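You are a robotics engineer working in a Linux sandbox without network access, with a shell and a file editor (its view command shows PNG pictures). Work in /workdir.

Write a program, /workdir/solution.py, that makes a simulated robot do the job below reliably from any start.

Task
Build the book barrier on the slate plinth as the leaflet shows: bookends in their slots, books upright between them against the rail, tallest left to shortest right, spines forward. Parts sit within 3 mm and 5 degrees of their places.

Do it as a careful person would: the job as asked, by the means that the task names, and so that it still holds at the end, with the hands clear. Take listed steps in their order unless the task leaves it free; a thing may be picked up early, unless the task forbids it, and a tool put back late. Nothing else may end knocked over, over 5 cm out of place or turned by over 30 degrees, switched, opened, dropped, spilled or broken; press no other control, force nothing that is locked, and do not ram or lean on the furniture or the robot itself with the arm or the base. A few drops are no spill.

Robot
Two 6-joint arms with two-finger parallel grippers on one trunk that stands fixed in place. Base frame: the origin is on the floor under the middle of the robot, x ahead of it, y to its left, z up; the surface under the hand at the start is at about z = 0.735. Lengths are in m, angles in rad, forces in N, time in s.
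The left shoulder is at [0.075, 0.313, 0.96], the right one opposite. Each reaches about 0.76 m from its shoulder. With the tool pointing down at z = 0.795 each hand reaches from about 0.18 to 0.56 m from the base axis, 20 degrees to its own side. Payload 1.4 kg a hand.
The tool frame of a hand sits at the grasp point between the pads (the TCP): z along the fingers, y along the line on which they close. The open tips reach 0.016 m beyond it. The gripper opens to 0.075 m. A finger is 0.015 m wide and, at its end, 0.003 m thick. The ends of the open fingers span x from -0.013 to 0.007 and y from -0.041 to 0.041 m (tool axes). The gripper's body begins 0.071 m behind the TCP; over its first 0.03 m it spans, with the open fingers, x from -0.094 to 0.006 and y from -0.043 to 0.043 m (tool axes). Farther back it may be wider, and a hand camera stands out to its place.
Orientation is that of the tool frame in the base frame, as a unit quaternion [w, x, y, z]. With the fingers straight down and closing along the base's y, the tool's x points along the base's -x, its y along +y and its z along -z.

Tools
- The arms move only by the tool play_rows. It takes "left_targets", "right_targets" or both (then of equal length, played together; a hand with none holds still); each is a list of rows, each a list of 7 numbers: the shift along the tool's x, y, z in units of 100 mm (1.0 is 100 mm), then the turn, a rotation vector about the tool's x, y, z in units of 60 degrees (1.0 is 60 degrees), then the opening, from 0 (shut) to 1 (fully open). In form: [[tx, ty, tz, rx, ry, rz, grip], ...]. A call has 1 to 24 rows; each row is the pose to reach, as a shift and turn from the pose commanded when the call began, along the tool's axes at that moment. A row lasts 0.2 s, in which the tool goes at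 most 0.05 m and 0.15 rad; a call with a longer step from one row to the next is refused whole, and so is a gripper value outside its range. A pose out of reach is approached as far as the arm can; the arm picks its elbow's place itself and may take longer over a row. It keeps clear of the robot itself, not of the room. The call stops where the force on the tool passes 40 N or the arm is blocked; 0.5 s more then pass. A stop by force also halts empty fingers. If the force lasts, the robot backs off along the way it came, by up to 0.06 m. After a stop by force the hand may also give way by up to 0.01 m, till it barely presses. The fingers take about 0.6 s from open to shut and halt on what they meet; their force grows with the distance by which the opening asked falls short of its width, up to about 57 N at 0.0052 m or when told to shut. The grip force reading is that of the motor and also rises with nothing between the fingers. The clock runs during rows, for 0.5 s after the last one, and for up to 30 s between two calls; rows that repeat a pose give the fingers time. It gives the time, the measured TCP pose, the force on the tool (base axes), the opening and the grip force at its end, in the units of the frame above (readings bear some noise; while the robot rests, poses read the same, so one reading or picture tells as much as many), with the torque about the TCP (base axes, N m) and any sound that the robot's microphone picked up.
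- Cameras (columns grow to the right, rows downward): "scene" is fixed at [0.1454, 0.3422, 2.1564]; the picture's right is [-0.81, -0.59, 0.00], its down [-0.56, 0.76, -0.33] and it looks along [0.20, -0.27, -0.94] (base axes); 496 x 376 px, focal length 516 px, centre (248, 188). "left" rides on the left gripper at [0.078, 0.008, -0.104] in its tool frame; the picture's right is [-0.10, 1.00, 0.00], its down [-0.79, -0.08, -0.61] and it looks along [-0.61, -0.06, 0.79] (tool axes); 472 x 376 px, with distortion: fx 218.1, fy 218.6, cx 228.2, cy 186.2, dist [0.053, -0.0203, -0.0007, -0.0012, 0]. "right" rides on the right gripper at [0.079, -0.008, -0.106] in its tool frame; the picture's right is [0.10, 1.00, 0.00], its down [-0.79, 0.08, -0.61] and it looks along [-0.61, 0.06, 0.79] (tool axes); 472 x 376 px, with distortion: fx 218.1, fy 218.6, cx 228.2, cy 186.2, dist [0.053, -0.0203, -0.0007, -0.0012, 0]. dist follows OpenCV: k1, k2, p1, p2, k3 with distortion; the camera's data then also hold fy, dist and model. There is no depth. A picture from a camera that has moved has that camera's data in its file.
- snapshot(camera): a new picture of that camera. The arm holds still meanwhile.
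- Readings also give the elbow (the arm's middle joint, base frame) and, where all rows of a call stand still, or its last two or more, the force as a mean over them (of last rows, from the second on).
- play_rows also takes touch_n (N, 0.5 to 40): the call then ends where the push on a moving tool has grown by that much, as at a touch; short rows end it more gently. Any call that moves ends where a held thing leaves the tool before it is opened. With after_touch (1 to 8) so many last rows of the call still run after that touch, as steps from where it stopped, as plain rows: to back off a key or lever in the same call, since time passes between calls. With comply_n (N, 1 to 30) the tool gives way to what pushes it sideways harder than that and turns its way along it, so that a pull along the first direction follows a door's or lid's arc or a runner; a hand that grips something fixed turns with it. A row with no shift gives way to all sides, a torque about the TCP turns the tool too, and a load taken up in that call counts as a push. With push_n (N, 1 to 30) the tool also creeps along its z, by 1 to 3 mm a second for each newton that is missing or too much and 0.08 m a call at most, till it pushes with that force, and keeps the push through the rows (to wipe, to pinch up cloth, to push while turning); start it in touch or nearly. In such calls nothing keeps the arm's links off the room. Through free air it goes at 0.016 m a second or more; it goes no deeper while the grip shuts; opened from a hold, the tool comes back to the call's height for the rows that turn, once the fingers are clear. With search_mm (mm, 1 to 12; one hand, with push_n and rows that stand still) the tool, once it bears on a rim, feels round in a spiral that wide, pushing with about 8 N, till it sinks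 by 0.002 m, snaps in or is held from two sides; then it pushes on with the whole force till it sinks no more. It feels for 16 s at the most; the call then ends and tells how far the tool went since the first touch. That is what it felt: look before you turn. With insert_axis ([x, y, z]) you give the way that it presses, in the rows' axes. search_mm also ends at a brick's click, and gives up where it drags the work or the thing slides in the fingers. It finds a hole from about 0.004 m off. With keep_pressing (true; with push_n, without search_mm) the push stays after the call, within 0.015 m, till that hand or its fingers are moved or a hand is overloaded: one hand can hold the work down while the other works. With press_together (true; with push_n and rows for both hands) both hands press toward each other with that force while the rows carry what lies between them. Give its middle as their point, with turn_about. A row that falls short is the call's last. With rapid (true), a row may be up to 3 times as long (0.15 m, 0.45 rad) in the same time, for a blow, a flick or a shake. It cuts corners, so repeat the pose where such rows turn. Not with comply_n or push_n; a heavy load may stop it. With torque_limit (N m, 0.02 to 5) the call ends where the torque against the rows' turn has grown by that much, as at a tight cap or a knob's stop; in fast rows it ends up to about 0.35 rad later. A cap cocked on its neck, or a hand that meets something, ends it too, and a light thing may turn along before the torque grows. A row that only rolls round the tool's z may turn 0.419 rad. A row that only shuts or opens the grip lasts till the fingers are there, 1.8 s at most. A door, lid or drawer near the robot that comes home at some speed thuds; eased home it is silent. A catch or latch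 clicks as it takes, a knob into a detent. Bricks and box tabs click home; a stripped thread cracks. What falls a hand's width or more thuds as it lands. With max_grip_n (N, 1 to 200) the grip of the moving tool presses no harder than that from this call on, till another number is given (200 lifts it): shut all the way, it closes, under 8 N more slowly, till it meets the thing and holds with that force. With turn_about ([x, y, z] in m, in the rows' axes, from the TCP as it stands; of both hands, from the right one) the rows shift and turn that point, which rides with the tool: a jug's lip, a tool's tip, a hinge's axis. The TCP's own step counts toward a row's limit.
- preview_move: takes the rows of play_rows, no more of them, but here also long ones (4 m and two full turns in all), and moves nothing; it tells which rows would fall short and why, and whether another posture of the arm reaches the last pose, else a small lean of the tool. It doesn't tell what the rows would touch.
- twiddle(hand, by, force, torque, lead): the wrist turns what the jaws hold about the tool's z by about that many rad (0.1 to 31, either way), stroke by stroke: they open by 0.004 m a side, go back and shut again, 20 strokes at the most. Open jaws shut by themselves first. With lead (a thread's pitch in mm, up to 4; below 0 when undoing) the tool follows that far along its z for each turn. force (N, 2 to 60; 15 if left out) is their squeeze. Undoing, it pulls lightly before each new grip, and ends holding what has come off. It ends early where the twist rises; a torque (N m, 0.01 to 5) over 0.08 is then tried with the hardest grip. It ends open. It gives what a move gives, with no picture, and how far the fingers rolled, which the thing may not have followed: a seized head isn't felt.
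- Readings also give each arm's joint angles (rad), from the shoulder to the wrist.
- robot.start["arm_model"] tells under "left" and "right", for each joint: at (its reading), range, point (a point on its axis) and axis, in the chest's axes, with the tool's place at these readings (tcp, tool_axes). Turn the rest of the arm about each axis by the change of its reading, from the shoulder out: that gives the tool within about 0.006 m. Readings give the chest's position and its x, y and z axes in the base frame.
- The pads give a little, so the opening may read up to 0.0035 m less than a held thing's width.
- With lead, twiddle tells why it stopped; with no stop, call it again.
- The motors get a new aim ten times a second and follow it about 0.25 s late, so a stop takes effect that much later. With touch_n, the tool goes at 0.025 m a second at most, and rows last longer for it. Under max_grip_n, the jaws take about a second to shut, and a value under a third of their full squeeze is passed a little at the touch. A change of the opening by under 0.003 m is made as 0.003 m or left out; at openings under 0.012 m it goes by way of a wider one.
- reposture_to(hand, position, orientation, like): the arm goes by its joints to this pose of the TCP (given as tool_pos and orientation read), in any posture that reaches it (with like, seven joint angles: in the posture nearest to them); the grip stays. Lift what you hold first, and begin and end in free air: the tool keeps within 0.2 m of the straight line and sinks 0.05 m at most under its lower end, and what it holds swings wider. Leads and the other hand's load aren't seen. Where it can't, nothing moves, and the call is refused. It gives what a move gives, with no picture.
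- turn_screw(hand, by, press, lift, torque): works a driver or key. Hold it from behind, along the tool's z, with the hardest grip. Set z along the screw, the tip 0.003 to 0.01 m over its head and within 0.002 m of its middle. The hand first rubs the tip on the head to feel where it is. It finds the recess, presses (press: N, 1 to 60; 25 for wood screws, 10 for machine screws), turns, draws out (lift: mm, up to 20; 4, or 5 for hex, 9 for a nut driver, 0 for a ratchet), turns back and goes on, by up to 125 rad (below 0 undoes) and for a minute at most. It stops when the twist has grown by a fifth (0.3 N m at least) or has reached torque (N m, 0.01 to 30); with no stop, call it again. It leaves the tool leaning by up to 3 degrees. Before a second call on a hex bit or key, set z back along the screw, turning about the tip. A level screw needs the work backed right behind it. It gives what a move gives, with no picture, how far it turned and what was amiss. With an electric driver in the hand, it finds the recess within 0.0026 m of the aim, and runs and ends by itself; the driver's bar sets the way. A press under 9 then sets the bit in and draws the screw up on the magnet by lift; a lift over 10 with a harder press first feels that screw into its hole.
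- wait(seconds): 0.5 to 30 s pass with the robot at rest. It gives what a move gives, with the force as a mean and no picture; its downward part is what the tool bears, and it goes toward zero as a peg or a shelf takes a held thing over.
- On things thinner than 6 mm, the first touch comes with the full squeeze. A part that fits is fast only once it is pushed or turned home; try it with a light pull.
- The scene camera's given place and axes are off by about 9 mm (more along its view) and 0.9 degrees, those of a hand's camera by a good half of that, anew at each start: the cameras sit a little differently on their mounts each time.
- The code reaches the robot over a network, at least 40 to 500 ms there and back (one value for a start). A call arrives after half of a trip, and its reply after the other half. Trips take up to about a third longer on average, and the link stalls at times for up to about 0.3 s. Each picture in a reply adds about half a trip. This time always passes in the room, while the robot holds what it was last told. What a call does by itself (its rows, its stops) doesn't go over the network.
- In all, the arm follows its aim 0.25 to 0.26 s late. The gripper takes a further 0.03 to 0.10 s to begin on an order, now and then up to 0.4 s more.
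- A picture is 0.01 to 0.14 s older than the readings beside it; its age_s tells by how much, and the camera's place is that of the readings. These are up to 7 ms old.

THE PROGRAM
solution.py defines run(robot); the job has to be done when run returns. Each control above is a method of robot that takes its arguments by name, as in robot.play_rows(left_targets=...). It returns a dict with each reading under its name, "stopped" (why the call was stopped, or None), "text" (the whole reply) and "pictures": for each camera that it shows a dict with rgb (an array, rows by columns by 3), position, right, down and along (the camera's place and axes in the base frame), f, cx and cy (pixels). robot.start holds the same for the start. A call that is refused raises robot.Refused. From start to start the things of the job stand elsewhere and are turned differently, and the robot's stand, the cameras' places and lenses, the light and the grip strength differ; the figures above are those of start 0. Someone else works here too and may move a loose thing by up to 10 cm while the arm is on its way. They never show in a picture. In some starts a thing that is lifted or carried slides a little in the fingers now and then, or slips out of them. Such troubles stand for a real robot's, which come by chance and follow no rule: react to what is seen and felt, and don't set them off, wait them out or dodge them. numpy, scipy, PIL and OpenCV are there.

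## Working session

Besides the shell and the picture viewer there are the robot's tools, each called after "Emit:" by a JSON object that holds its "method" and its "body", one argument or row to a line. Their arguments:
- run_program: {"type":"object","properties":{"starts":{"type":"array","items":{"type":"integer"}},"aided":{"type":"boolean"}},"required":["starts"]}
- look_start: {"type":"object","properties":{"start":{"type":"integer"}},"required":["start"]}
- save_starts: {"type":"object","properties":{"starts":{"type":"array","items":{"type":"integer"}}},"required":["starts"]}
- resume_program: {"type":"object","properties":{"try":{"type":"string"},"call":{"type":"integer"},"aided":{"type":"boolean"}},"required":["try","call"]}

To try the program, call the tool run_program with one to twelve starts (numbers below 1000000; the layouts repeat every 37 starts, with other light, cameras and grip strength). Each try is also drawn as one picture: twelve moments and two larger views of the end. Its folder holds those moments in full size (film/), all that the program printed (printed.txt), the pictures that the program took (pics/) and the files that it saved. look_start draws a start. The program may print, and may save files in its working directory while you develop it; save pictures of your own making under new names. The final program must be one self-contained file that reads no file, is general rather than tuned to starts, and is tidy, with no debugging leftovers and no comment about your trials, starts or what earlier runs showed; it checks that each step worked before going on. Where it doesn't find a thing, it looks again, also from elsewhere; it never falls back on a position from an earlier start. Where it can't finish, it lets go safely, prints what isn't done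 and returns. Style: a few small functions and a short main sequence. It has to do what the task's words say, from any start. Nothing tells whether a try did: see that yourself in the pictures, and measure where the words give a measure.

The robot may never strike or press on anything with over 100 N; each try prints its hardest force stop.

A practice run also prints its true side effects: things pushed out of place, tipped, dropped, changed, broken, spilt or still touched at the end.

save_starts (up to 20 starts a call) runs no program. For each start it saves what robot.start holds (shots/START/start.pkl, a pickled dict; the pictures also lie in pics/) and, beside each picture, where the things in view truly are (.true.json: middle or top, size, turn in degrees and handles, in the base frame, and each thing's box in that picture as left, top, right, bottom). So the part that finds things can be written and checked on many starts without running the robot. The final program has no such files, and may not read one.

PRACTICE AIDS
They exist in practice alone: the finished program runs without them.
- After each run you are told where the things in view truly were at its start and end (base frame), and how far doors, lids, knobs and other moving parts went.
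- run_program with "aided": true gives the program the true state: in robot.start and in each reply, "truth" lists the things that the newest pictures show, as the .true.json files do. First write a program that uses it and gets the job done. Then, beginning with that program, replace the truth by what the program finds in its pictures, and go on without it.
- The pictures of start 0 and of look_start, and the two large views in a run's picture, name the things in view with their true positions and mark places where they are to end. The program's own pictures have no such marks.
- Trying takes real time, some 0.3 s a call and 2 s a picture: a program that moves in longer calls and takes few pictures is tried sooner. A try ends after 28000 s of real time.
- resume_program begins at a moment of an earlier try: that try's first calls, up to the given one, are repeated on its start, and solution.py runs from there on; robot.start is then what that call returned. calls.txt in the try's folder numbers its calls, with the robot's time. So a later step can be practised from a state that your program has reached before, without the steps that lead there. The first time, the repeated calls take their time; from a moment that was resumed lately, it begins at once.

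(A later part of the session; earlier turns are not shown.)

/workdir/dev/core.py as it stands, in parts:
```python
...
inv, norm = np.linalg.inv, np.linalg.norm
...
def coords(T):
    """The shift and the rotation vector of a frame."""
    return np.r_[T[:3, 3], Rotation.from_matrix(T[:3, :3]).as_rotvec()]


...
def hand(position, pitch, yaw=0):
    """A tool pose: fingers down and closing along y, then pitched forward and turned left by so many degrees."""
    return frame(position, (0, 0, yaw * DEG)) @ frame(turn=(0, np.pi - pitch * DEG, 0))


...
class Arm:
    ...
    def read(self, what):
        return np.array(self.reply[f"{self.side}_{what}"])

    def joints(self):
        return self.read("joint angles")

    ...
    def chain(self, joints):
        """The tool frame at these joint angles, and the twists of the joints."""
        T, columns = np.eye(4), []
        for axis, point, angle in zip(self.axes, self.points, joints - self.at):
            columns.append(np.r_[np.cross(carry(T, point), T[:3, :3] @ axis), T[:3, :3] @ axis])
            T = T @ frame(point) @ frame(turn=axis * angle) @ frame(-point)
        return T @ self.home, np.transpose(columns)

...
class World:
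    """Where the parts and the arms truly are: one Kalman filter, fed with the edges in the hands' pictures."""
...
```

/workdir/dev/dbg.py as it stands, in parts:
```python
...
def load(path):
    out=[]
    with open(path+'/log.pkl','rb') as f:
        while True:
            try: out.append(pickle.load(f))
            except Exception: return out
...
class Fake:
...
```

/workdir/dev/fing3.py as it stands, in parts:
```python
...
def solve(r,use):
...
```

```bash
cd /workdir && cat dev/core.py
```

```text
import cv2
import numpy as np
from scipy.ndimage import gaussian_filter1d
from scipy.spatial import ConvexHull
from scipy.spatial.transform import Rotation

MM, DEG = 0.001, np.pi / 180
UP = (0, 0, 1)
inv, norm = np.linalg.inv, np.linalg.norm

# The kit. Sizes are in m, colours are shares of the table's white.
BOARD_Z = 0.744
PLINTH_TOP, RAIL_X, SLOT_X, SLOT_Y = 0.024, 0.0555, -0.0048, 0.1194
BOOK_DEPTH, END_THICKNESS, END_HEIGHT = 0.112, 0.018, 0.165
COVER, SPINE, SUNK = 0.002, 0.004, 0.003
BOOKS = {  # thickness, height, colour
    "black": (0.030, 0.186, (0.34, 0.33, 0.33)),
    "white": (0.026, 0.178, (1.10, 1.07, 1.03)),
    "green": (0.028, 0.170, (0.35, 0.53, 0.37)),
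    "yellow": (0.024, 0.162, (1.00, 0.86, 0.30)),
    "blue": (0.027, 0.154, (0.40, 0.50, 0.70)),
    "pink": (0.024, 0.146, (0.98, 0.67, 0.74)),
    "brown": (0.026, 0.138, (0.68, 0.48, 0.36)),
    "orange": (0.025, 0.130, (1.05, 0.51, 0.31)),
}
PAGES, GRANITE = (0.97, 0.90, 0.78), (0.78, 0.71, 0.57)
SLATE, WOOD = (0.36, 0.36, 0.375), (0.48, 0.34, 0.19)

# The outline of the open left gripper as its camera sees it: both ends of each line, in mm, tool axes.
FINGER_LINES = MM * np.array([
    (6, 41, 11.3, 6, 45.4, -13), (6, 47.5, -17.4, 6, 60.5, -48.4), (2, 62.7, -68.3, -35, 63, -68.1),
    (-10.2, 37.6, 10.2, -22.9, 37.9, -3.3), (-28.4, 38.3, -9.6, -46, 39.5, -29.1),
    (6, -41, 11.3, 6, -45.4, -13), (6, -47.6, -17.5, 6, -61.6, -50.9), (2, -62.5, -61.2, -35, -62.2, -61.3),
    (-10.2, -37.6, 10.2, -22.9, -37.9, -3.3), (-28.4, -38.3, -9.6, -50.2, -39.8, -33.8),
    (6, 5.5, -62.9, 6, 26.5, -62.9), (-1.3, -18, -69.6, -1.3, 1.4, -69.6)]).reshape(-1, 2, 3)
FINGER = MM * np.array([(x, y, z) for z, far, thick in ((16, -7, 3), (-52, -67, 25), (-68, -78, 25))
                        for x in (6, far) for y in (0, thick)])
OPEN = 0.075
VERBOSE = True
PLAY = 0.25 * DEG  # how much of a joint's error changes with the posture


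class Trouble(Exception):
    """A step did not work."""


# ---------------------------------------------------------------- geometry

def frame(shift=(0, 0, 0), turn=(0, 0, 0)):
    T = np.eye(4)
    T[:3, :3], T[:3, 3] = cv2.Rodrigues(np.array(turn, float))[0], shift
    return T


def coords(T):
    """The shift and the rotation vector of a frame."""
    return np.r_[T[:3, 3], Rotation.from_matrix(T[:3, :3]).as_rotvec()]


def gap(T, other):
    """How far two poses lie apart, a degree counting as a millimetre."""
    return norm(coords(inv(T) @ other) * np.repeat([1, MM / DEG], 3))


def hand(position, pitch, yaw=0):
    """A tool pose: fingers down and closing along y, then pitched forward and turned left by so many degrees."""
    return frame(position, (0, 0, yaw * DEG)) @ frame(turn=(0, np.pi - pitch * DEG, 0))


def carry(T, points):
    return points @ T[:3, :3].T + T[:3, 3]


def twists(T):
    """The twists (v, w) of shifts along and turns about the axes of a frame, one to a column."""
    return np.block([[T[:3, :3], np.cross(T[:3, 3], T[:3, :3].T).T], [np.zeros((3, 3)), T[:3, :3]]])


def box(xs, ys, zs):
    return np.array([(x, y, z) for x in xs for y in ys for z in zs], float)


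def edge(a, b, faces=(UP, UP), facing=(1, 2)):
    """Points along an edge, each with its direction, the normals of the two faces that meet there,
    and the least and the most of these that may face the camera for the edge to show."""
    a, b = np.array(a), np.array(b)
    points = np.linspace(a, b, max(2, int(norm(b - a) / (2 * MM))) + 2)[1:-1]
    return np.c_[points, np.tile(np.r_[(b - a) / norm(b - a), *faces, facing], (len(points), 1))]


def hull_edges(corners):
    hull = ConvexHull(corners)
    normals = hull.equations[:, :3]
    return [edge(*corners[np.intersect1d(hull.simplices[i], hull.simplices[j])], normals[[i, j]])
            for i, near in enumerate(hull.neighbors) for j in near if j > i and normals[i] @ normals[j] < 0.999]


def book_edges(thickness, height):
    """A hardback's edges; on its top, the borders between the cover and the sunken pages show best."""
    x, y, low, back = BOOK_DEPTH / 2, thickness / 2, height - SUNK, (-1, 0, 0)
    inner, spine = y - COVER, SPINE - x
    edges = [edge((-x, -y, 0), (-x, y, 0), (back, back)), edge((-x, -y, height), (-x, y, height), (back, UP), (1, 1)),
             edge((spine, -inner, height), (spine, inner, height), (back, UP), (2, 2)),
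             edge((x - SUNK, -inner, low), (x - SUNK, inner, low))]
    for k in (1, -1):
        out = (0, k, 0)
        edges += [edge((end * x, k * y, 0), (end * x, k * y, height), (out, (end, 0, 0))) for end in (1, -1)]
        edges += [edge((-x, k * y, 0), (x, k * y, 0), (out, out)),
                  edge((-x, k * y, height), (x, k * y, height), (out, UP), (1, 1)),
                  edge((spine, k * inner, height), (x, k * inner, height), (out, UP), (2, 2)),
                  edge((spine, -k * inner, low), (x - SUNK, -k * inner, low), (out, UP), (2, 2))]
    return edges


class Part:
    """A rigid thing made of coloured convex solids, with the edges and surface spots that it is known by."""

    def __init__(self, name, solids, edges, size=None):
        self.name, self.size = name, size
        self.T, self.state, self.holder = np.eye(4), np.zeros(6), None
        self.known, self.sure, self.fit, self.shown = False, False, 0.0, 0
        self.edges, self.edge_ids = np.vstack(edges), np.repeat(range(len(edges)), [len(e) for e in edges])
        self.hulls, spots, rng = [], [], np.random.default_rng(0)
        for corners, colour in solids:
            hull = ConvexHull(corners)
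            self.hulls.append(np.unique(hull.equations.round(7), axis=0))
            for (a, b, c), normal in zip(corners[hull.simplices], hull.equations[:, :3]):
                paint = PAGES if name in BOOKS and max(normal[0], normal[2]) > 0.5 else colour
                area = norm(np.cross(b - a, c - a)) * (0.35 if paint is PAGES else 1)
                if abs(normal[1]) > 0.5:  # sides lie in shade and are often hidden
                    paint, area = np.multiply(paint, 0.6), area * (0.03 if name in BOOKS else 0.5)
                spots += [np.r_[w @ [a, b, c], normal * area, paint] for w in rng.dirichlet((1, 1, 1), 16)]
        self.spots = rng.permutation([spot for spot in spots if spot[3] < 1e-9 and spot[5] > -1e-9])

    def pose(self):
        return (self.holder.tool() if self.holder else np.eye(4)) @ self.T @ frame(*np.split(self.state, 2))

    def hides(self, eye, points):
        back = inv(self.pose())
        eye = carry(back, eye)
        rays = carry(back, points) - eye
        reach, hidden = 1 - 3 * MM / norm(rays, axis=1), np.zeros(len(points), bool)
        for planes in self.hulls:
            rate = rays @ planes[:, :3].T + 1e-12
            meet = -(planes[:, :3] @ eye + planes[:, 3] + 0.2 * MM) / rate
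            hidden |= np.where(rate < 0, meet, 0).max(1).clip(0) < np.minimum(np.where(rate > 0, meet, 9).min(1), reach)
        return hidden


def make_kit():
    slab = box((-0.066, 0.066), (-0.146, 0.146), (0, PLINTH_TOP))
    rail = box((RAIL_X - 0.0005, 0.066), (-0.1452, 0.1452), (PLINTH_TOP - 0.0005, 0.0517))
    edges = [e for e in hull_edges(slab) + hull_edges(rail) if e[0, 2] > PLINTH_TOP - 0.0001]
    for k in (1, -1):
        rim = box((-0.0455, 0.0455), (-0.0095, 0.0095), [0]) + (SLOT_X, k * SLOT_Y, PLINTH_TOP)
        edges += [edge(rim[i], rim[j]) for i, j in ((0, 1), (1, 3), (3, 2), (2, 0))]
    kit = [Part("plinth", [(slab, SLATE), (rail, WOOD)], edges)]
    for name, (thickness, height, colour) in BOOKS.items():
        size = (BOOK_DEPTH, thickness, height)
        kit.append(Part(name, [(box((-0.5, 0.5), (-0.5, 0.5), (0, 1)) * size, colour)], book_edges(*size[1:]), size))
    outline = ((-0.045, 0), (0.045, 0), (0.045, END_HEIGHT), (0.009, END_HEIGHT), (-0.045, 0.03))
    wedge = np.array([(x, y * END_THICKNESS, z) for x, z in outline for y in (-0.5, 0.5)])
    for name in ("left bookend", "right bookend"):
        kit.append(Part(name, [(wedge, GRANITE)], hull_edges(wedge), (0.09, END_THICKNESS, END_HEIGHT)))
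    return {part.name: part for part in kit}


# ---------------------------------------------------------------- the arms

class Arm:
    """One arm. Poses given to it are true ones; it allows for the errors of its joint readings."""

    def __init__(self, robot, side):
        self.robot, self.side, self.sign, self.reply = robot, side, 1 if side == "left" else -1, robot.start
        model, chest = robot.start["arm_model"][side], np.array(robot.start["chest position"])
        self.at, self.axes, self.points = np.array(model["at"]), np.array(model["axis"]), model["point"] + chest
        self.home = frame(model["tcp"] + chest, Rotation.from_matrix(np.transpose(model["tool_axes"])).as_rotvec())
        self.mount = inv(self.read_pose()) @ camera_frame(robot.start["pictures"][side])
        self.state = np.zeros(26)  # joint offsets, joint play, the shoulder's shift and turn, the camera's
        self.opening, self.white, self.seen_at = OPEN, None, self.joints()
        self.outline = Part("fingers", [], [edge(a, b, facing=(0, 2)) for a, b in FINGER_LINES * (1, self.sign, 1)])
        self.outline.holder = self

    def read(self, what):
        return np.array(self.reply[f"{self.side}_{what}"])

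    def joints(self):
        return self.read("joint angles")

    def read_pose(self):
        return frame(self.read("tool_pos"), Rotation.from_quat(np.roll(self.read("orientation"), -1)).as_rotvec())

    def chain(self, joints):
        """The tool frame at these joint angles, and the twists of the joints."""
        T, columns = np.eye(4), []
        for axis, point, angle in zip(self.axes, self.points, joints - self.at):
            columns.append(np.r_[np.cross(carry(T, point), T[:3, :3] @ axis), T[:3, :3] @ axis])
            T = T @ frame(point) @ frame(turn=axis * angle) @ frame(-point)
        return T @ self.home, np.transpose(columns)

    def true_chain(self, joints):
        T, J = self.chain(joints + self.state[:7] + self.state[7:14])
        return frame(self.state[14:17], self.state[17:20]) @ T, J

    def error(self, joints):
        """What takes the tool from where it is read to where it is, at these joint readings."""
        return self.true_chain(joints)[0] @ inv(self.chain(joints)[0])

    def tool(self):
        return self.error(self.joints()) @ self.read_pose()

    def as_read(self, goal):
        """The reading at which the tool truly has this pose."""
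        joints = self.joints()
        for _ in range(25):
            T, J = self.true_chain(joints)
            J = np.vstack([J[:3] + np.cross(J[3:].T, T[:3, 3]).T, 0.3 * J[3:]])
            miss = np.r_[goal[:3, 3] - T[:3, 3], 0.3 * coords(goal @ inv(T))[3:]]
            joints = joints + np.linalg.solve(J.T @ J + 3e-4 * np.eye(7), J.T @ miss).clip(-0.3, 0.3)
            if norm(miss) < MM:
                break
        return inv(self.error(joints)) @ goal

    def move(self, goal=None, opening=None, pace=0.04, **options):
        """One straight move to a true pose. Returns why it was stopped, if it was."""
        self.opening = self.opening if opening is None else opening
        way = np.zeros(6) if goal is None else coords(inv(self.read_pose()) @ self.as_read(goal))
        count = int(np.clip(np.ceil(max(norm(way[:3]) / pace, norm(way[3:]) / 0.13)), 1, 23))
        rows = [[*(10 * step[:3]).tolist(), *(step[3:] / (60 * DEG)).tolist(), min(1.0, float(self.opening / OPEN))]
                for step in np.linspace(0 * way, way, count + 1)[1:]]
        self.reply = self.robot.play_rows(**{f"{self.side}_targets": rows + rows[-1:]}, **options)
        if "out of reach" in self.reply["text"] or "would meet" in self.reply["text"]:
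            raise Trouble(f"the {self.side} arm can't get there: " + self.reply["text"][:300])
        return self.reply["stopped"]

    def go(self, goal, within=4 * MM, opening=None, pace=0.04):
        """Moves through free air, and again as long as the soft joints leave the tool short of the goal."""
        for _ in range(5):
            if stopped := self.move(goal, opening, pace):
                raise Trouble(f"the {self.side} arm was stopped: {stopped}")
            if gap(self.tool(), goal) < within:
                return

    def solids(self):
        """The hand's solids in the tool frame."""
        half = self.read("grip_width") / 2
        fingers = [(FINGER + (0, half, 0)) * (1, sign, 1) for sign in (1, -1)]
        return fingers + [box((-0.094, 0.006), (-0.044, 0.044), (-0.1, -0.062))]


# ---------------------------------------------------------------- seeing

def camera_frame(picture):
    axes = np.transpose([picture["right"], picture["down"], picture["along"]])
    return frame(picture["position"], Rotation.from_matrix(axes).as_rotvec())


def colour_match(seen, paint):
    """From 0 to 1: whether these are the paint's colours, in more or less light and gloss."""
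    hue, own = np.diff(seen), np.diff(paint)
    strength = ((hue * own).sum(-1) / ((own * own).sum(-1) + 1e-9)).clip(0.65, 1.35)
    off_hue = norm(hue - strength[..., None] * own, axis=-1) / (0.022 + 0.08 * norm(own, axis=-1))
    off_light = np.log((seen.mean(-1) + 0.1) / (paint.mean(-1) + 0.1)) / 0.33
    return np.exp(-0.5 * (off_hue ** 2 + off_light ** 2))


class View:
    """A picture of a hand camera."""

    def __init__(self, arm, picture, arms):
        self.arm, rgb = arm, picture["rgb"].astype(np.float32)
        self.focal = np.array([picture["f"], picture.get("fy", picture["f"])])
        self.centre, self.dist = np.array([picture["cx"], picture["cy"]]) - 0.5, picture.get("dist", [0] * 5)
        if arm.white is None:
            pixels = rgb.reshape(-1, 3)
            arm.white = np.median(pixels[pixels.sum(1) > np.percentile(pixels.sum(1), 75)], axis=0)
        self.image = cv2.GaussianBlur(rgb / arm.white.astype(np.float32), (0, 0), 0.6)
        self.colours = cv2.medianBlur(self.image, 3)
        self.cover(arms)

    def cover(self, arms):
        """Marks the pixels that the hands leave free."""
        self.update()
        self.free = np.ones(self.image.shape[:2], np.uint8)
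        for other in arms:
            for corners in other.solids():
                points = carry(other.tool(), corners)
                if (carry(inv(self.T), points)[:, 2] > 0.01).all():
                    cv2.fillConvexPoly(self.free, cv2.convexHull(self.project(points).astype(np.int32)), 0)
        self.free = cv2.erode(self.free, np.ones((9, 9), np.uint8))

    def update(self):
        self.T = self.arm.tool() @ self.arm.mount @ frame(self.arm.state[20:23], self.arm.state[23:])

    def project(self, points):
        local = (points - self.T[:3, 3]) @ self.T[:3, :3]
        x, y = np.moveaxis(local[..., :2] / np.maximum(local[..., 2:], 1e-3), -1, 0).clip(-9, 9)
        k1, k2, p1, p2, k3 = self.dist
        r = np.minimum(x * x + y * y, 2.2)
        gain = 1 + r * (k1 + r * (k2 + r * k3))
        bent = [x * gain + 2 * p1 * x * y + p2 * (r + 2 * x * x), y * gain + p1 * (r + 2 * y * y) + 2 * p2 * x * y]
        return np.stack(bent, -1) * self.focal + self.centre

    def shows(self, pixels, masked=True):
        """Which of these pixels lie in the picture and are not covered by a hand."""
        height, width = self.free.shape
        u, v = np.moveaxis(pixels.round().astype(int), -1, 0)
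        inside = (u > 3) & (u < width - 4) & (v > 3) & (v < height - 4)
        return inside & ((self.free[v * inside, u * inside] > 0) | (not masked))

    def visible(self, points, others):
        hidden = [other.hides(self.T[:3, 3], points) for other in others]
        return ~np.any(hidden, axis=0) if hidden else np.ones(len(points), bool)

    def likeness(self, spots, poses, others=()):
        """For each pose of these spots: how well their colours match where they show, and what share shows."""
        points = spots[:, :3] @ poses[:, :3, :3].transpose(0, 2, 1) + poses[:, None, :3, 3]
        sight = self.T[:3, 3] - points
        area = (spots[:, 3:6] @ poses[:, :3, :3].transpose(0, 2, 1) * sight).sum(2).clip(0) / norm(sight, axis=2)
        pixels = self.project(points)
        shown = self.shows(pixels) & (area > 0)
        shown[shown] = self.visible(points[shown], others)
        u, v = np.moveaxis((pixels * shown[..., None]).round().astype(int), -1, 0)
        match = colour_match(self.colours[v, u], spots[:, 6:])
        seen = (area * shown).sum(1) + 1e-12
        return (match * area * shown).sum(1) / seen, seen / (area.sum(1) + 1e-9)

    def edges(self, part, others):
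        """The part's visible edge points: pixels, normals, and how a twist moves them along their normals."""
        T = part.pose()
        sight = carry(inv(T), self.T[:3, 3]) - part.edges[:, :3]
        faces = (np.einsum("nd,nkd->nk", sight, part.edges[:, 6:12].reshape(-1, 2, 3)) > 0).sum(1)
        facing = (faces >= part.edges[:, 12]) & (faces <= part.edges[:, 13])
        points, along = carry(T, part.edges[:, :3]), part.edges[:, 3:6] @ T[:3, :3].T
        pixels = self.project(points)
        run = np.cumsum(norm(np.diff(pixels, axis=0, prepend=pixels[:1]), axis=1)) // 5
        keep = np.flatnonzero(facing & (np.diff(run, prepend=-1) > 0) & self.shows(pixels, bool(part.hulls)))
        keep = keep[self.visible(points[keep], [o for o in others if o is not part or len(o.hulls) > 1])]
        points, pixels = points[keep], pixels[keep]
        slopes = np.stack([self.project(points + 1e-5 * axis) - pixels for axis in np.eye(3)], 1) / 1e-5
        tangents = np.einsum("nk,nkd->nd", along[keep], slopes)
        normals = tangents[:, ::-1] * (-1, 1) / (norm(tangents, axis=1)[:, None] + 1e-9)
        pull = np.einsum("nkd,nd->nk", slopes, normals)
        return pixels, normals, np.c_[pull, np.cross(points, pull)], part.edge_ids[keep]

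    def contrast(self, pixels, normals, reach):
        """The strength of edges across each normal, at half-pixel steps from -reach to reach."""
        steps = np.arange(-reach - 1, reach + 1.1, 0.5)[:, None]
        tangents, profile = normals[:, ::-1] * (1, -1), 0
        for side in (-3, -1.5, 0, 1.5, 3):
            at = ((pixels + side * tangents)[:, None] + steps * normals[:, None]).astype(np.float32)
            profile += cv2.remap(self.image, at, None, cv2.INTER_LINEAR, borderMode=cv2.BORDER_REPLICATE) / 5
        return norm(profile[:, 4:] - profile[:, :-4], axis=2)

    def nearest_edges(self, pixels, normals, reach):
        """How far along each normal the picture's edge lies, and how well it shows."""
        strength = self.contrast(pixels, normals, reach + 0.5)
        before, here, after = strength[:, :-2], strength[:, 1:-1], strength[:, 2:]
        steps = np.arange(-reach, reach + 0.1, 0.5)
        merit = (here > before) * (here >= after) * np.sqrt(here) * np.exp(-0.8 * (steps / reach) ** 2)
        best = np.arange(len(pixels)), merit.argmax(1)
        finer = 0.25 * (before - after)[best] / np.minimum((before - 2 * here + after)[best], -1e-6)
        return steps[best[1]] + finer.clip(-0.25, 0.25), ((here[best] - 0.03) / 0.06).clip(0, 1) * (merit[best] > 0)


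def search(views, part, others):
    """Standing poses in the arms' reach at which the part's colours stand out in the pictures, the best first."""
    def match(poses, spots=part.spots, in_front=()):
        matches, shares = np.transpose([view.likeness(spots, poses, in_front) for view in views], (1, 0, 2))
        return (matches * shares).sum(0) / (shares.sum(0) + 0.2 * len(views) ** 0.5)

    def standing_out(poses, *args):
        beside = [match(poses @ frame((0, k * max(0.04, np.ptp(part.edges[:, 1])), 0)), *args) for k in (1, -1)]
        return match(poses, *args) - 0.8 * np.minimum(*beside)

    step, rng, found = 0.01 if part.size else 0.02, np.random.default_rng(0), []
    grid = box(np.arange(0.33, 0.76, step), np.arange(-0.6, 0.6, step), [BOARD_Z])
    for other in others:
        local = carry(inv(other.pose()), grid)[:, :2]
        free = (np.abs(local) > np.ptp(other.edges[:, :2], axis=0) / 2 + (0.04, 0.008)).any(1)
        if other.name == "plinth" and part.name not in BOOKS:
            free &= (local[:, 1] > 0) == (part.name == "left bookend")
        grid = grid[free]
    poses = np.tile(np.eye(4), (len(grid), 1, 1))
    poses[:, :3, 3] = grid
    merits = standing_out(poses, part.spots[:48])
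    for _ in range(3):
        best = np.r_[grid[merits.argmax()], 0, 0, 0]
        merits[(np.abs(grid - best[:3]) < (6.1 * step, 2.1 * step, 1)).all(1)] = -1
        for size in (1, 0.6, 0.3):
            tries = best + rng.normal(size=(60, 6)) * size * (2 * step, 0.6 * step, 0, 0, 0, 10 * DEG)
            rated = match(np.array([frame(t[:3], t[3:]) for t in tries])) - 0.4 * tries[:, 5] ** 2
            best = tries[np.argsort(-rated)[:4]].mean(0)
        pose = frame(best[:3], best[3:])
        found.append((standing_out(pose[None], part.spots, others)[0], pose))
    return sorted(found, key=lambda result: -result[0])


class World:
    """Where the parts and the arms truly are: one Kalman filter, fed with the edges in the hands' pictures."""

    def __init__(self, robot):
        self.robot, self.parts = robot, make_kit()
        self.arms = {side: Arm(robot, side) for side in ("left", "right")}
        things = [*self.arms.values(), *self.parts.values()]
        self.x, first = np.zeros(sum(len(thing.state) for thing in things)), 0
        self.P = np.zeros((len(self.x), len(self.x)))
        for thing in things:
            last = first + len(thing.state)
            thing.index, thing.state, first = np.arange(first, last), self.x[first:last], last
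        for arm in self.arms.values():
            spread = np.r_[DEG * np.repeat([1, 2.3], [4, 3]), [PLAY] * 7, MM * np.array([7, 7, 4]),
                           DEG * np.array([0.3, 0.6, 0.5]), [5 * MM] * 3, [0.5 * DEG] * 3]
            self.P[arm.index, arm.index] = spread ** 2

    def known(self):
        return [part for part in self.parts.values() if part.known]

    def put(self, part, T, spread, holder=None):
        """Starts the estimate of a part afresh, in the base frame or in the frame of the hand that holds it."""
        part.T, part.holder, part.known, part.state[:] = T, holder, True, 0
        self.P[part.index], self.P[:, part.index] = 0, 0
        self.doubt(part, spread)

    def doubt(self, part, spread):
        """Notes that a part may have moved by so many mm along and degrees about its axes."""
        self.P[part.index, part.index] += np.square(np.multiply(spread, [MM] * 3 + [DEG] * 3))
        part.sure = False

    def loosen(self, arm, extra=0.0):
        """Forgets the joints' play as far as the arm has moved since it was last seen."""
        moved, play = np.abs(arm.joints() - arm.seen_at), arm.index[7:14]
        kept = np.exp(-2 * moved.max() - np.minimum(30 * moved, 0.1))
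        arm.seen_at = arm.joints()
        self.x[play] *= kept
        self.P[play] *= kept[:, None]
        self.P[:, play] *= kept
        self.P[play, play] += (1 - kept ** 2) * PLAY ** 2 + extra ** 2

    def lever(self, part, view):
        """How each state twists the part against the camera."""
        A = np.zeros((6, len(self.x)))
        for arm, sign in ((view.arm, -1), (part.holder, 1)):
            if arm:
                J = arm.true_chain(arm.joints())[1]
                A[:, arm.index[:20]] += sign * np.c_[J, J, np.eye(6)]
        A[:, view.arm.index[20:]] -= twists(view.T)
        if part.known:
            A[:, part.index] += twists(part.pose())
        return A

    def outlines(self, view, parts):
        """The visible edge points of these parts: pixels, normals, how the states move them, weights, owners."""
        view.update()
        others, found = self.known(), []
        for owner, part in enumerate(parts):
            pixels, normals, pull, ids = view.edges(part, others)
            weight = 1 / (1 + np.bincount(ids)[ids] / 12)
            found.append((pixels, normals, pull @ self.lever(part, view), weight, np.full(len(ids), owner)))
        return [np.concatenate(column) for column in zip(*found)]

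    def align(self, view, parts):
        """Finds the likeliest overlay of these parts on the picture by a random search within the doubt."""
        pixels, normals, J, weight, _ = self.outlines(view, parts)
        if len(pixels) < 8:
            return 0
        sizes, ways = np.linalg.eigh(self.P)
        root, rng = ways * np.sqrt(sizes.clip(0)), np.random.default_rng(0)
        _, gains, ways = np.linalg.svd(J @ root / np.sqrt(len(J)), full_matrices=False)
        if gains[0] < 0.6:
            return 0
        basis = root @ ways[:np.clip((gains > 0.3).sum(), 2, 8)].T
        moves, reach = J @ basis, int(min(3.5 * norm(gains) + 3, 40))
        strength = ((view.contrast(pixels, normals, reach) - 0.025) / 0.1).clip(0, 1) ** 0.7
        strength = (strength - 0.7 * gaussian_filter1d(strength, 10)) * weight[:, None]
        results = []
        for _ in range(4):
            mean, spread = np.zeros(basis.shape[1]), 1.5 * np.eye(basis.shape[1])
            for _ in range(8):
                blur = np.clip(0.5 * np.sqrt(np.mean(np.sum(moves @ spread * moves, 1))), 1.2, 4)
                tries = rng.multivariate_normal(mean, spread, 500)
                at = (2 * (tries @ moves.T + reach)).round().astype(int).clip(0, 4 * reach)
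                merit = gaussian_filter1d(strength, blur)[np.arange(len(J)), at].sum(1) - 0.15 * (tries ** 2).sum(1)
                best = tries[np.argsort(-merit)[:25]]
                mean, spread = best.mean(0), 1.3 * np.cov(best.T)
            results.append((merit.max(), mean))
        self.x += basis @ max(results, key=lambda result: result[0])[1]
        return gains[0]

    def settle(self, view, parts, lead=0.0):
        """Overlays these parts on the picture and rates each. Returns the fit of all, and the states and
        covariance that it implies; the filter itself stays as it was."""
        prior, P, good = self.x.copy(), self.P, np.zeros(1)
        self.x += lead
        if self.align(view, parts) > 4:
            self.align(view, parts)
        for reach in (3, 2, 1.5):
            pixels, normals, J, weight, owners = self.outlines(view, parts)
            if len(pixels) < 8:
                P, good, owners = self.P, np.zeros(1), np.full(1, -1)
                break
            misses, trust = view.nearest_edges(pixels, normals, reach)
            left, drift = misses, self.x - prior
            for _ in range(3):
                weights = weight * trust / (1 + (left / (0.35 * reach)) ** 2) ** 2 / 0.4 ** 2
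                P = np.linalg.solve(np.eye(len(P)) + self.P @ (J.T * weights) @ J, self.P)
                step = P @ (J.T @ (weights * (misses + J @ drift))) - drift
                left = misses - J @ step
            self.x += step
            good = trust * np.exp(-(left / 0.8) ** 2)
        view.update()
        for owner, part in enumerate(parts):
            part.shown = (owners == owner).sum()
            part.fit = good[owners == owner].sum() / max(part.shown, 1)
            if part.known:
                others = [other for other in self.known() if other is not part]
                part.match, part.share = np.ravel(view.likeness(part.spots, part.pose()[None], others))
        x, self.x[:] = self.x.copy(), prior
        return good.mean(), x, (P + P.T) / 2

    def fuse(self, view, parts, lead=0.0, least=0.42):
        """Takes in what the picture says of these parts, if they fit it."""
        fit, x, P = self.settle(view, parts, lead)
        if fit >= least:
            self.x[:], self.P = x, P
        view.update()
        return fit >= least

    def reorient(self, view, part):
        """Takes in a picture in which a known part shows far from where the arm's readings put it."""
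        A = inv(twists(part.pose())) @ self.lever(part, view)
        gain = self.P @ A.T @ inv(A @ self.P @ A.T + np.diag(np.repeat([8 * MM, 3 * DEG], 3) ** 2))
        return any(self.fuse(view, [part], gain @ coords(inv(part.pose()) @ pose), 0.55)
                   for _, pose in search([view], part, []))

    def find(self, views, part):
        """Searches the pictures for a part whose place is not known."""
        results = search(views, part, self.known())
        merit, pose = results[0]
        if VERBOSE: print('   ', part.name, [(round(float(m), 2), *np.round(T[:2, 3], 3).tolist()) for m, T in results])
        if merit > 0.15:
            self.put(part, pose, (10, 4, 0, 0, 0, 5) if part.size else (15, 15, 0, 0, 0, 4))
        return part.known

    def snapshot(self, arm):
        for each in self.arms.values():
            self.loosen(each)
        view = View(arm, self.robot.snapshot(camera=arm.side)["pictures"][arm.side], self.arms.values())
        if arm.read("grip_width") > OPEN - 0.3 * MM:
            self.fuse(view, [arm.outline], least=0.6)
            view.cover(self.arms.values())
        return view

    def look(self, arm):
        """Takes a picture with this hand and brings all that shows in it up to date."""
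        view = self.snapshot(arm)
        landmarks = [part for part in self.known() if part.sure]
        view.placed = self.fuse(view, landmarks)
        for part in self.known():
            if part not in landmarks and len(view.edges(part, self.known())[0]) >= 20:
                part.sure = self.fuse(view, [part])
        return view
```

```bash
cd /workdir && cat dev/dbg.py dev/mm.py dev/t8.py
```

```text
import pickle, time, os, sys, glob
np.set_printoptions(precision=4,suppress=True,linewidth=200)
def load(path):
    out=[]
    with open(path+'/log.pkl','rb') as f:
        while True:
            try: out.append(pickle.load(f))
            except Exception: return out
class Logged:
    def __init__(s,robot):
        s.robot=robot; s.start=robot.start; s.Refused=robot.Refused; s.f=open('log.pkl','wb'); s.n=0
        pickle.dump(('start',{},robot.start),s.f)
    def note(s,**kw): pickle.dump(('note',kw,None),s.f); s.f.flush()
    def __getattr__(s,name):
        def call(**kw):
            r=getattr(s.robot,name)(**kw); s.n+=1; s.last=r
            pickle.dump((name,kw,r),s.f); s.f.flush()
            return r
        return call
class Fake:
    def __init__(s,start): s.start=start
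def shots(path):
    log=load(path); last=log[0][2]; out=[]
    for n,kw,r in log[1:]:
        if r is None: continue
        if n=='snapshot': out.append((kw['camera'],r['pictures'][kw['camera']],last))
        elif 'left_tool_pos' in r: last=r
    return log[0][2],out
def layout(n):
    n%=37; dx,dy=(0,0) if n in (0,2,10,14,29) else (.05,0) if n in (1,9,13,16,19,21,26) else (.05,.05) if n in (22,27,32) else (0,.05)
    at=dict(black=(.437,-.249),white=(.437,.338),green=(.437,-.371),yellow=(.437,.216),blue=(.425,.399),pink=(.425,-.31),brown=(.425,.277),orange=(.425,-.188),plinth=(.43,.014),board=(.505,.014))
    at['left bookend']=(.6,.284); at['right bookend']=(.6,-.256)
    return {k:np.array([x+dx,y+dy]) for k,(x,y) in at.items()}
def draw(W,view,parts=None,s=2,gamma=0.7,text=''):
    im=cv2.resize((255*np.clip(view.image[:,:,::-1]*0.85,0,1)**gamma).astype(np.uint8),None,fx=s,fy=s,interpolation=cv2.INTER_CUBIC)
    for c in cv2.findContours(1-view.free,cv2.RETR_LIST,cv2.CHAIN_APPROX_SIMPLE)[0]: cv2.polylines(im,[(c*s).astype(np.int32)],True,(255,120,0),1)
    parts=W.known() if parts is None else parts
    if parts:
        px,nn,J,sh,ow=W.outlines(view,parts)
        if len(px):
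            off,w=view.nearest_edges(px,nn,2)
            for uv,n,w_,o in zip(px,nn,w,off):
                t=np.array([n[1],-n[0]])*1.2; a=((uv-t+.5)*s-.5)*16; b=((uv+t+.5)*s-.5)*16
                cv2.line(im,tuple(a.astype(int)),tuple(b.astype(int)),(0,255,0) if w_>0.3 and abs(o)<0.7 else (0,0,255),1,cv2.LINE_AA,4)
    im=im[::-1,::-1].copy(); cv2.putText(im,text,(5,18),0,0.6,(0,255,255),1,cv2.LINE_AA); return im
def sheet(ims,ncol,path):
    ims=list(ims)
    while len(ims)%ncol: ims.append(np.zeros_like(ims[0]))
    cv2.imwrite(path,np.vstack([np.hstack(ims[i:i+ncol]) for i in range(0,len(ims),ncol)]))
LOG=None
def say(*a):
    global LOG
    if LOG is None: LOG=open('notes.txt','w')
    print(*a,file=LOG); LOG.flush()
def mmdeg(T): return np.round(coords(T)*np.repeat([1000,1/DEG],3),1)
def instrument():
    look0=World.look; move0=Arm.move; count=[0]
    def look(self,arm,*a,**k):
        v=look0(self,arm,*a,**k); n=self.robot.n
        cv2.imwrite(f'v{n:03d}.jpg',draw(self,v,text=f'{n} {arm.side}'),[1,88])
        say(f'#{n} look {arm.side} placed={v.placed}',' '.join(f'{p.name[:3]}{p.name[-1]}:{p.shown}/{p.fit:.2f}/{getattr(p,"match",0):.2f}'+('' if p.sure else '?') for p in self.known() if p.shown>8 and len(v.edges(p,self.known())[0])>8))
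        self.robot.note(n=n,x=self.x.copy(),P=self.P.astype(np.float32),parts={p.name:(p.T,p.holder and p.holder.side,p.known,p.sure) for p in self.parts.values()},white=arm.white)
        return v
    def move(self,goal=None,*a,**k):
        r=move0(self,goal,*a,**k); T=self.tool()
        e='' if goal is None else f'err {np.round((T[:3,3]-goal[:3,3])*1000,1)} {np.round(coords(T@inv(goal))[3:]/DEG,1)}'
        say(f'#{self.robot.n} move {self.side[0]} at {np.round(T[:3,3]*1000,1)}',e,'F',self.read('contact_force'),'g',self.read('grip_width'),self.read('gripper_force'),r or '',*[l for l in self.reply['text'].splitlines() if 'sound' in l.lower() or 'heard' in l.lower()])
        return r
    World.look=look; Arm.move=move
import numpy as np, cv2, sys
out=sys.argv[1]; ncol=int(sys.argv[2]); sc=float(sys.argv[3]); rot=int(sys.argv[4])
ims=[]
for f in sys.argv[5:]:
    im=cv2.imread(f)
    if rot: im=im[::-1,::-1].copy()
    im=cv2.resize(im,None,fx=sc,fy=sc,interpolation=cv2.INTER_CUBIC if sc>=1 else cv2.INTER_AREA)
    if ims and im.shape!=ims[0].shape: im=cv2.resize(im,ims[0].shape[1::-1])
    cv2.putText(im,f.split('/')[-1][:-4],(5,15),0,0.5,(0,255,255),1)
    ims.append(im)
while len(ims)%ncol: ims.append(np.zeros_like(ims[0]))
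cv2.imwrite(out,np.vstack([np.hstack(ims[i:i+ncol]) for i in range(0,len(ims),ncol)]))
exec(open('/workdir/dev/core.py').read()); exec(open('/workdir/dev/dbg.py').read())
ims=[]
for n in map(int,sys.argv[1:]):
    start,S=shots(f'runs/008_start{n}'); L=layout(n); W=World(Fake(start)); t=time.time(); PL=W.parts['plinth']; line=f'{n}:'; V={}
    for side in ('left','right'):
        a=W.arms[side]; mine=[x for x in S if x[0]==side]; V[side]=[]
        a.reply=start; W.fuse(View(a,start['pictures'][side],W.arms.values()),[a.outline]); a.white=None
        for i in (2,3,4,1,0):
            _,pic,r=mine[i]
            for b in W.arms.values(): b.reply=r
            W.loosen(a)
            v=View(a,pic,W.arms.values()); V[side].append(v)
            if i==2: ok=W.reorient(v,PL) if PL.known else W.find([v],PL) and W.fuse(v,[PL])
            else: ok=W.fuse(v,W.known())
            line+=f' {PL.fit:.2f}'+('' if ok else '!!')
    t1=time.time()-t
    for k in 'yellow orange blue green pink brown black white'.split()+['left bookend','right bookend']:
        p=W.parts[k]; W.find(V['left']+V['right'],p)
    E={p.name:np.r_[((inv(PL.pose())@p.pose())[:2,3]-L[p.name]+L['plinth'])*1000,coords(inv(PL.pose())@p.pose())[5]/DEG] for p in W.known()}
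    print(line,round(t1),round(time.time()-t)); print('  missing',[p.name for p in W.parts.values() if not p.known],*[k[:3]+str(np.round(e).astype(int)) for k,e in E.items() if k!='plinth'])
```

```bash
cd /workdir && python dev/mm.py /tmp/m.png 2 1.6 1 runs/009_start0/pics/005_left.png runs/009_start0/pics/007_left.png
```

```text
(no output)
```

View /tmp/m.png

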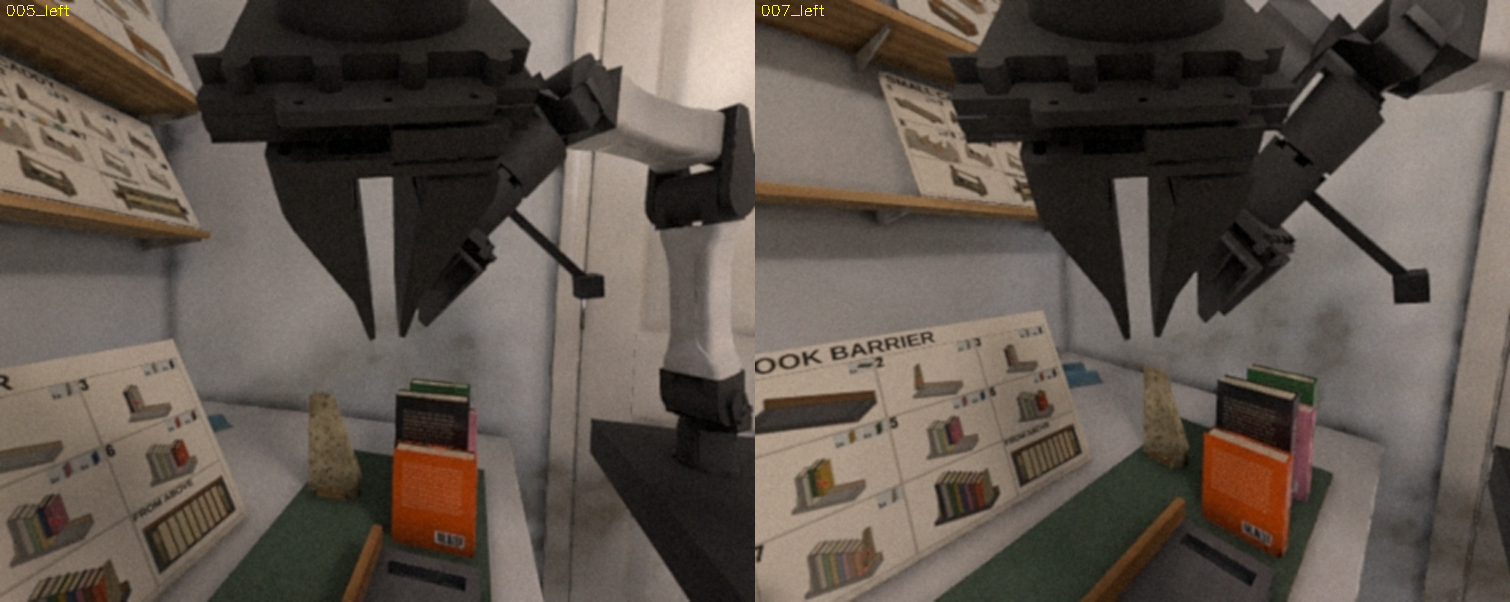

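View /workdir/runs/009_start0/film.png

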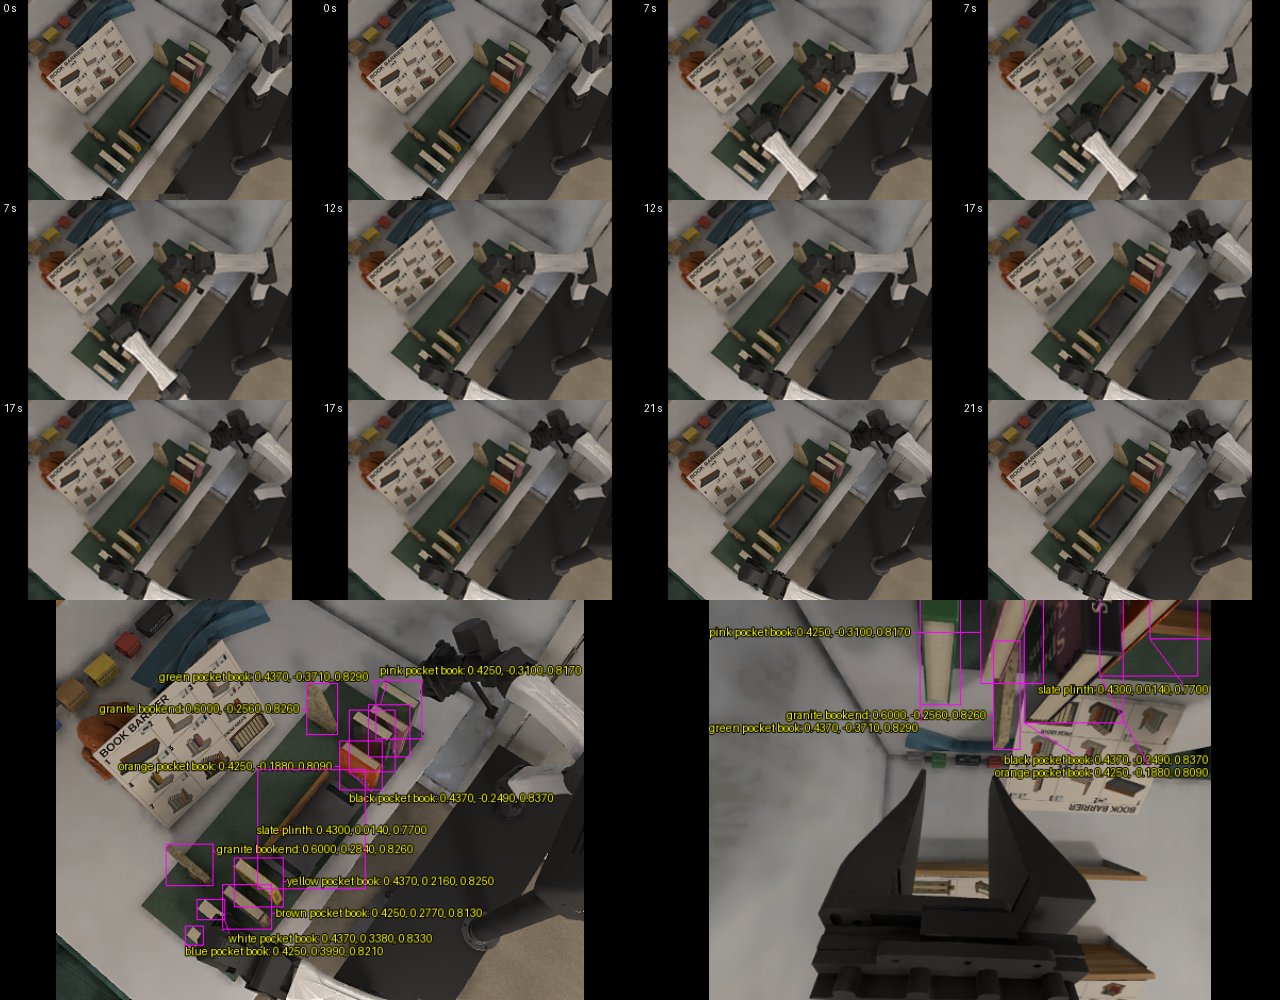

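```bash
cd /workdir && cat > dev/reach.py <<'E'
exec(open('/workdir/dev/core.py').read()); exec(open('/workdir/dev/dbg.py').read())
start=load('runs/009_start0')[0][2]
W=World(Fake(start)); L,R=W.arms.values()
rng_={s:np.array(start['arm_model'][s]['range']) for s in W.arms}
def ik(a,goal,q0=None):
    q=np.array([ -a.sign*0.5,0.3,0,1.5,1.0,1.57,0.]) if q0 is None else q0.copy()
    q=a.joints().copy() if q0 is None else q
    for _ in range(80):
        T,J=a.chain(q); J=np.vstack([J[:3]+np.cross(J[3:].T,T[:3,3]).T,0.3*J[3:]])
        miss=np.r_[goal[:3,3]-T[:3,3],0.3*coords(goal@inv(T))[3:]]
        q=q+np.linalg.solve(J.T@J+1e-5*np.eye(7),J.T@miss).clip(-0.2,0.2)
        if norm(miss)<2e-4: break
    r=rng_[a.side]; m=np.minimum(q-r[:,0],r[:,1]-q); m[2]=9
    return q,(m.min() if norm(miss)<1e-3 else -9),m.argmin()
if __name__=='__main__':
    print(rng_['right'].T, R.axes)
    for y in (0.16,0.10,0.05,-0.05,-0.19,-0.37):
        print('right y',y)
        for z in (0.82,0.86,0.95,1.0,1.05,1.1):
            print('  z',z,' | '.join(' '.join(f'{ik(R,hand((x,y,z),p))[1]:5.2f}' for p in (20,30,40,50,60)) for x in (0.34,0.39,0.44)))
E
python dev/reach.py
```

```text
[[-2.5831 -1.5359  0.      0.0349 -1.5359  0.0349 -2.0595]
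 [ 3.0194  2.0595  0.      3.0543  1.5359  3.1067  2.0595]] [[ 0.      0.      1.    ]
 [ 0.4505  0.8928  0.    ]
 [ 0.      0.      0.    ]
 [ 0.4505  0.8928  0.    ]
 [ 0.4505  0.8928  0.    ]
 [-0.8928  0.4504 -0.0098]
 [ 0.003  -0.0159 -0.9999]]
right y 0.16
  z 0.82  0.36  0.60  0.80  0.74  0.58 | -9.00  0.48  0.77  0.78  0.63 | -9.00 -9.00  0.55  0.82  0.68
  z 0.86 -9.00  0.46  0.67  0.74  0.58 | -9.00 -9.00  0.64  0.78  0.63 | -9.00 -9.00  0.21  0.82  0.68
  z 0.95 -9.00 -9.00  0.28  0.54  0.58 | -9.00 -9.00 -9.00  0.55  0.63 | -9.00 -9.00 -9.00 -9.00  0.68
  z 1.0 -9.00 -9.00 -9.00  0.27  0.58 | -9.00 -9.00 -9.00 -9.00  0.63 | -9.00 -9.00 -9.00 -9.00  0.55
  z 1.05 -9.00 -9.00 -9.00 -9.00  0.30 | -9.00 -9.00 -9.00 -9.00 -9.00 | -9.00 -9.00 -9.00 -9.00 -9.00
  z 1.1 -9.00 -9.00 -9.00 -9.00 -9.00 | -9.00 -9.00 -9.00 -9.00 -9.00 | -9.00 -9.00 -9.00 -9.00 -9.00
right y 0.1
  z 0.82  0.67  0.85  0.93  0.76  0.60 |  0.58  0.81  0.96  0.81  0.66 |  0.34  0.72  0.99  0.86  0.72
  z 0.86  0.54  0.72  0.90  0.76  0.60 |  0.43  0.68  0.90  0.81  0.66 | -9.00  0.58  0.87  0.86  0.72
  z 0.95  0.15  0.38  0.58  0.76  0.60 | -9.00  0.31  0.58  0.81  0.66 | -9.00 -9.00  0.51  0.83  0.72
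  z 1.0 -9.00  0.12  0.36  0.58  0.60 | -9.00 -9.00  0.34  0.63  0.66 | -9.00 -9.00 -9.00  0.61  0.72
  z 1.05 -9.00 -9.00  0.04  0.35  0.60 | -9.00 -9.00 -9.00  0.37  0.66 | -9.00 -9.00 -9.00  0.23  0.72
  z 1.1 -9.00 -9.00 -9.00 -9.00  0.37 | -9.00 -9.00 -9.00 -9.00  0.45 | -9.00 -9.00 -9.00 -9.00  0.40
right y 0.05
  z 0.82  0.82  1.00  0.95  0.79  0.63 |  0.75  0.97  0.99  0.84  0.70 |  0.64  0.91  1.03  0.90  0.76
  z 0.86  0.69  0.87  0.95  0.79  0.63 |  0.62  0.84  0.99  0.84  0.70 |  0.51  0.78  1.03  0.90  0.76
  z 0.95  0.35  0.54  0.72  0.79  0.63 |  0.27  0.51  0.74  0.84  0.70 | -9.00  0.43  0.72  0.90  0.76
  z 1.0  0.12  0.33  0.52  0.72  0.63 | -9.00  0.28  0.54  0.78  0.70 | -9.00  0.05  0.50  0.80  0.76
  z 1.05 -9.00  0.06  0.30  0.52  0.63 | -9.00 -9.00  0.29  0.57  0.70 | -9.00 -9.00  0.16  0.58  0.76
  z 1.1 -9.00 -9.00 -0.03  0.28  0.55 | -9.00 -9.00 -9.00  0.31  0.65 | -9.00 -9.00 -9.00  0.23  0.69
right y -0.05
  z 0.82  1.03  0.96  0.83  0.70  0.59 |  0.98  1.12  0.96  0.82  0.69 |  0.91  1.16  1.12  0.97  0.83
  z 0.86  0.89  1.03  0.89  0.76  0.63 |  0.85  1.06  1.02  0.87  0.73 |  0.77  1.02  1.12  1.00  0.86
  z 0.95  0.55  0.72  0.90  0.87  0.71 |  0.51  0.73  0.94  0.94  0.81 |  0.44  0.70  0.95  1.00  0.89
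  z 1.0  0.35  0.52  0.71  0.87  0.71 |  0.31  0.53  0.75  0.94  0.81 |  0.21  0.49  0.75  1.00  0.89
  z 1.05  0.13  0.32  0.51  0.71  0.71 |  0.06  0.31  0.55  0.79  0.81 | -9.00  0.25  0.54  0.82  0.89
  z 1.1 -0.16  0.08  0.29  0.50  0.71 | -9.00  0.04  0.32  0.58  0.81 | -9.00 -9.00  0.29  0.61  0.89
right y -0.19
  z 0.82  0.74  0.57  0.41  0.25  0.12 |  0.94  0.76  0.58  0.42  0.28 |  1.10  0.96  0.77  0.60  0.46
  z 0.86  0.82  0.66  0.49  0.33  0.18 |  1.01  0.83  0.65  0.48  0.32 |  0.95  1.03  0.84  0.66  0.50
  z 0.95  0.66  0.84  0.76  0.59  0.43 |  0.66  0.87  0.89  0.71  0.53 |  0.62  0.86  1.06  0.86  0.68
  z 1.0  0.46  0.64  0.83  0.78  0.61 |  0.46  0.67  0.89  0.88  0.70 |  0.42  0.66  0.91  1.02  0.83
  z 1.05  0.26  0.44  0.63  0.83  0.81 |  0.25  0.47  0.69  0.92  0.89 |  0.19  0.46  0.71  0.97  1.01
  z 1.1  0.04  0.24  0.44  0.65  0.87 |  0.01  0.26  0.49  0.73  0.98 | -0.13  0.22  0.51  0.78  1.05
right y -0.37
  z 0.82  0.68  0.51  0.34  0.18  0.03 |  0.89  0.70  0.52  0.35  0.21 |  1.12  0.91  0.72  0.55  0.40
  z 0.86  0.77  0.60  0.43  0.26  0.09 |  0.97  0.78  0.59  0.42  0.26 |  0.98  0.98  0.78  0.60  0.44
  z 0.95  0.67  0.86  0.70  0.53  0.37 |  0.67  0.89  0.84  0.66  0.48 |  0.64  0.88  1.01  0.81  0.62
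  z 1.0  0.47  0.65  0.84  0.72  0.55 |  0.47  0.69  0.91  0.83  0.65 |  0.44  0.69  0.93  0.98  0.78
  z 1.05  0.27  0.46  0.65  0.85  0.76 |  0.27  0.49  0.71  0.94  0.84 |  0.22  0.48  0.74  0.99  0.96
  z 1.1  0.06  0.26  0.46  0.67  0.88 |  0.04  0.28  0.51  0.75  0.99 | -0.07  0.25  0.53  0.80  1.06
```

```bash
cd /workdir && cat runs/008_start0/solution.py && cat > /tmp/r2.py <<'E'
exec(open('/workdir/dev/reach.py').read().split("if __name__")[0])
for p,pi,yaw in (((.34,.08,1.02),15,0),((.40,.04,1.0),28,25),((.30,.22,1.0),30,0),((.32,.40,1.03),22,-15),((.36,.10,1.0),12,0),((.30,.40,1.05),30,0)):
    print(p,pi,yaw,ik(L,hand(p,pi,yaw)))
print('bookend grasp left arm')
for x,y in ((.62,.284),(.67,.284),(.67,.334),(.445,.133),(.495,.183),(.495,.133)):
    for z in (0.895,0.92,0.96,1.0):
        print(x,y,z,' '.join(f'{ik(L,hand((x,y,z),p))[1]:5.2f}' for p in (0,10,20,30,40,50,60)))
print('right')
for x,y in ((.62,-.256),(.67,-.256),(.67,-.206),(.445,-.105),(.495,-.055),(.445,-.055)):
    for z in (0.895,0.92,0.96,1.0):
        print(x,y,z,' '.join(f'{ik(R,hand((x,y,z),p))[1]:5.2f}' for p in (0,10,20,30,40,50,60)))
E
python /tmp/r2.py
```

```text
cat: runs/008_start0/solution.py: No such file or directory
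python3.13: can't open file '/tmp/r2.py': [Errno 2] No such file or directory
```

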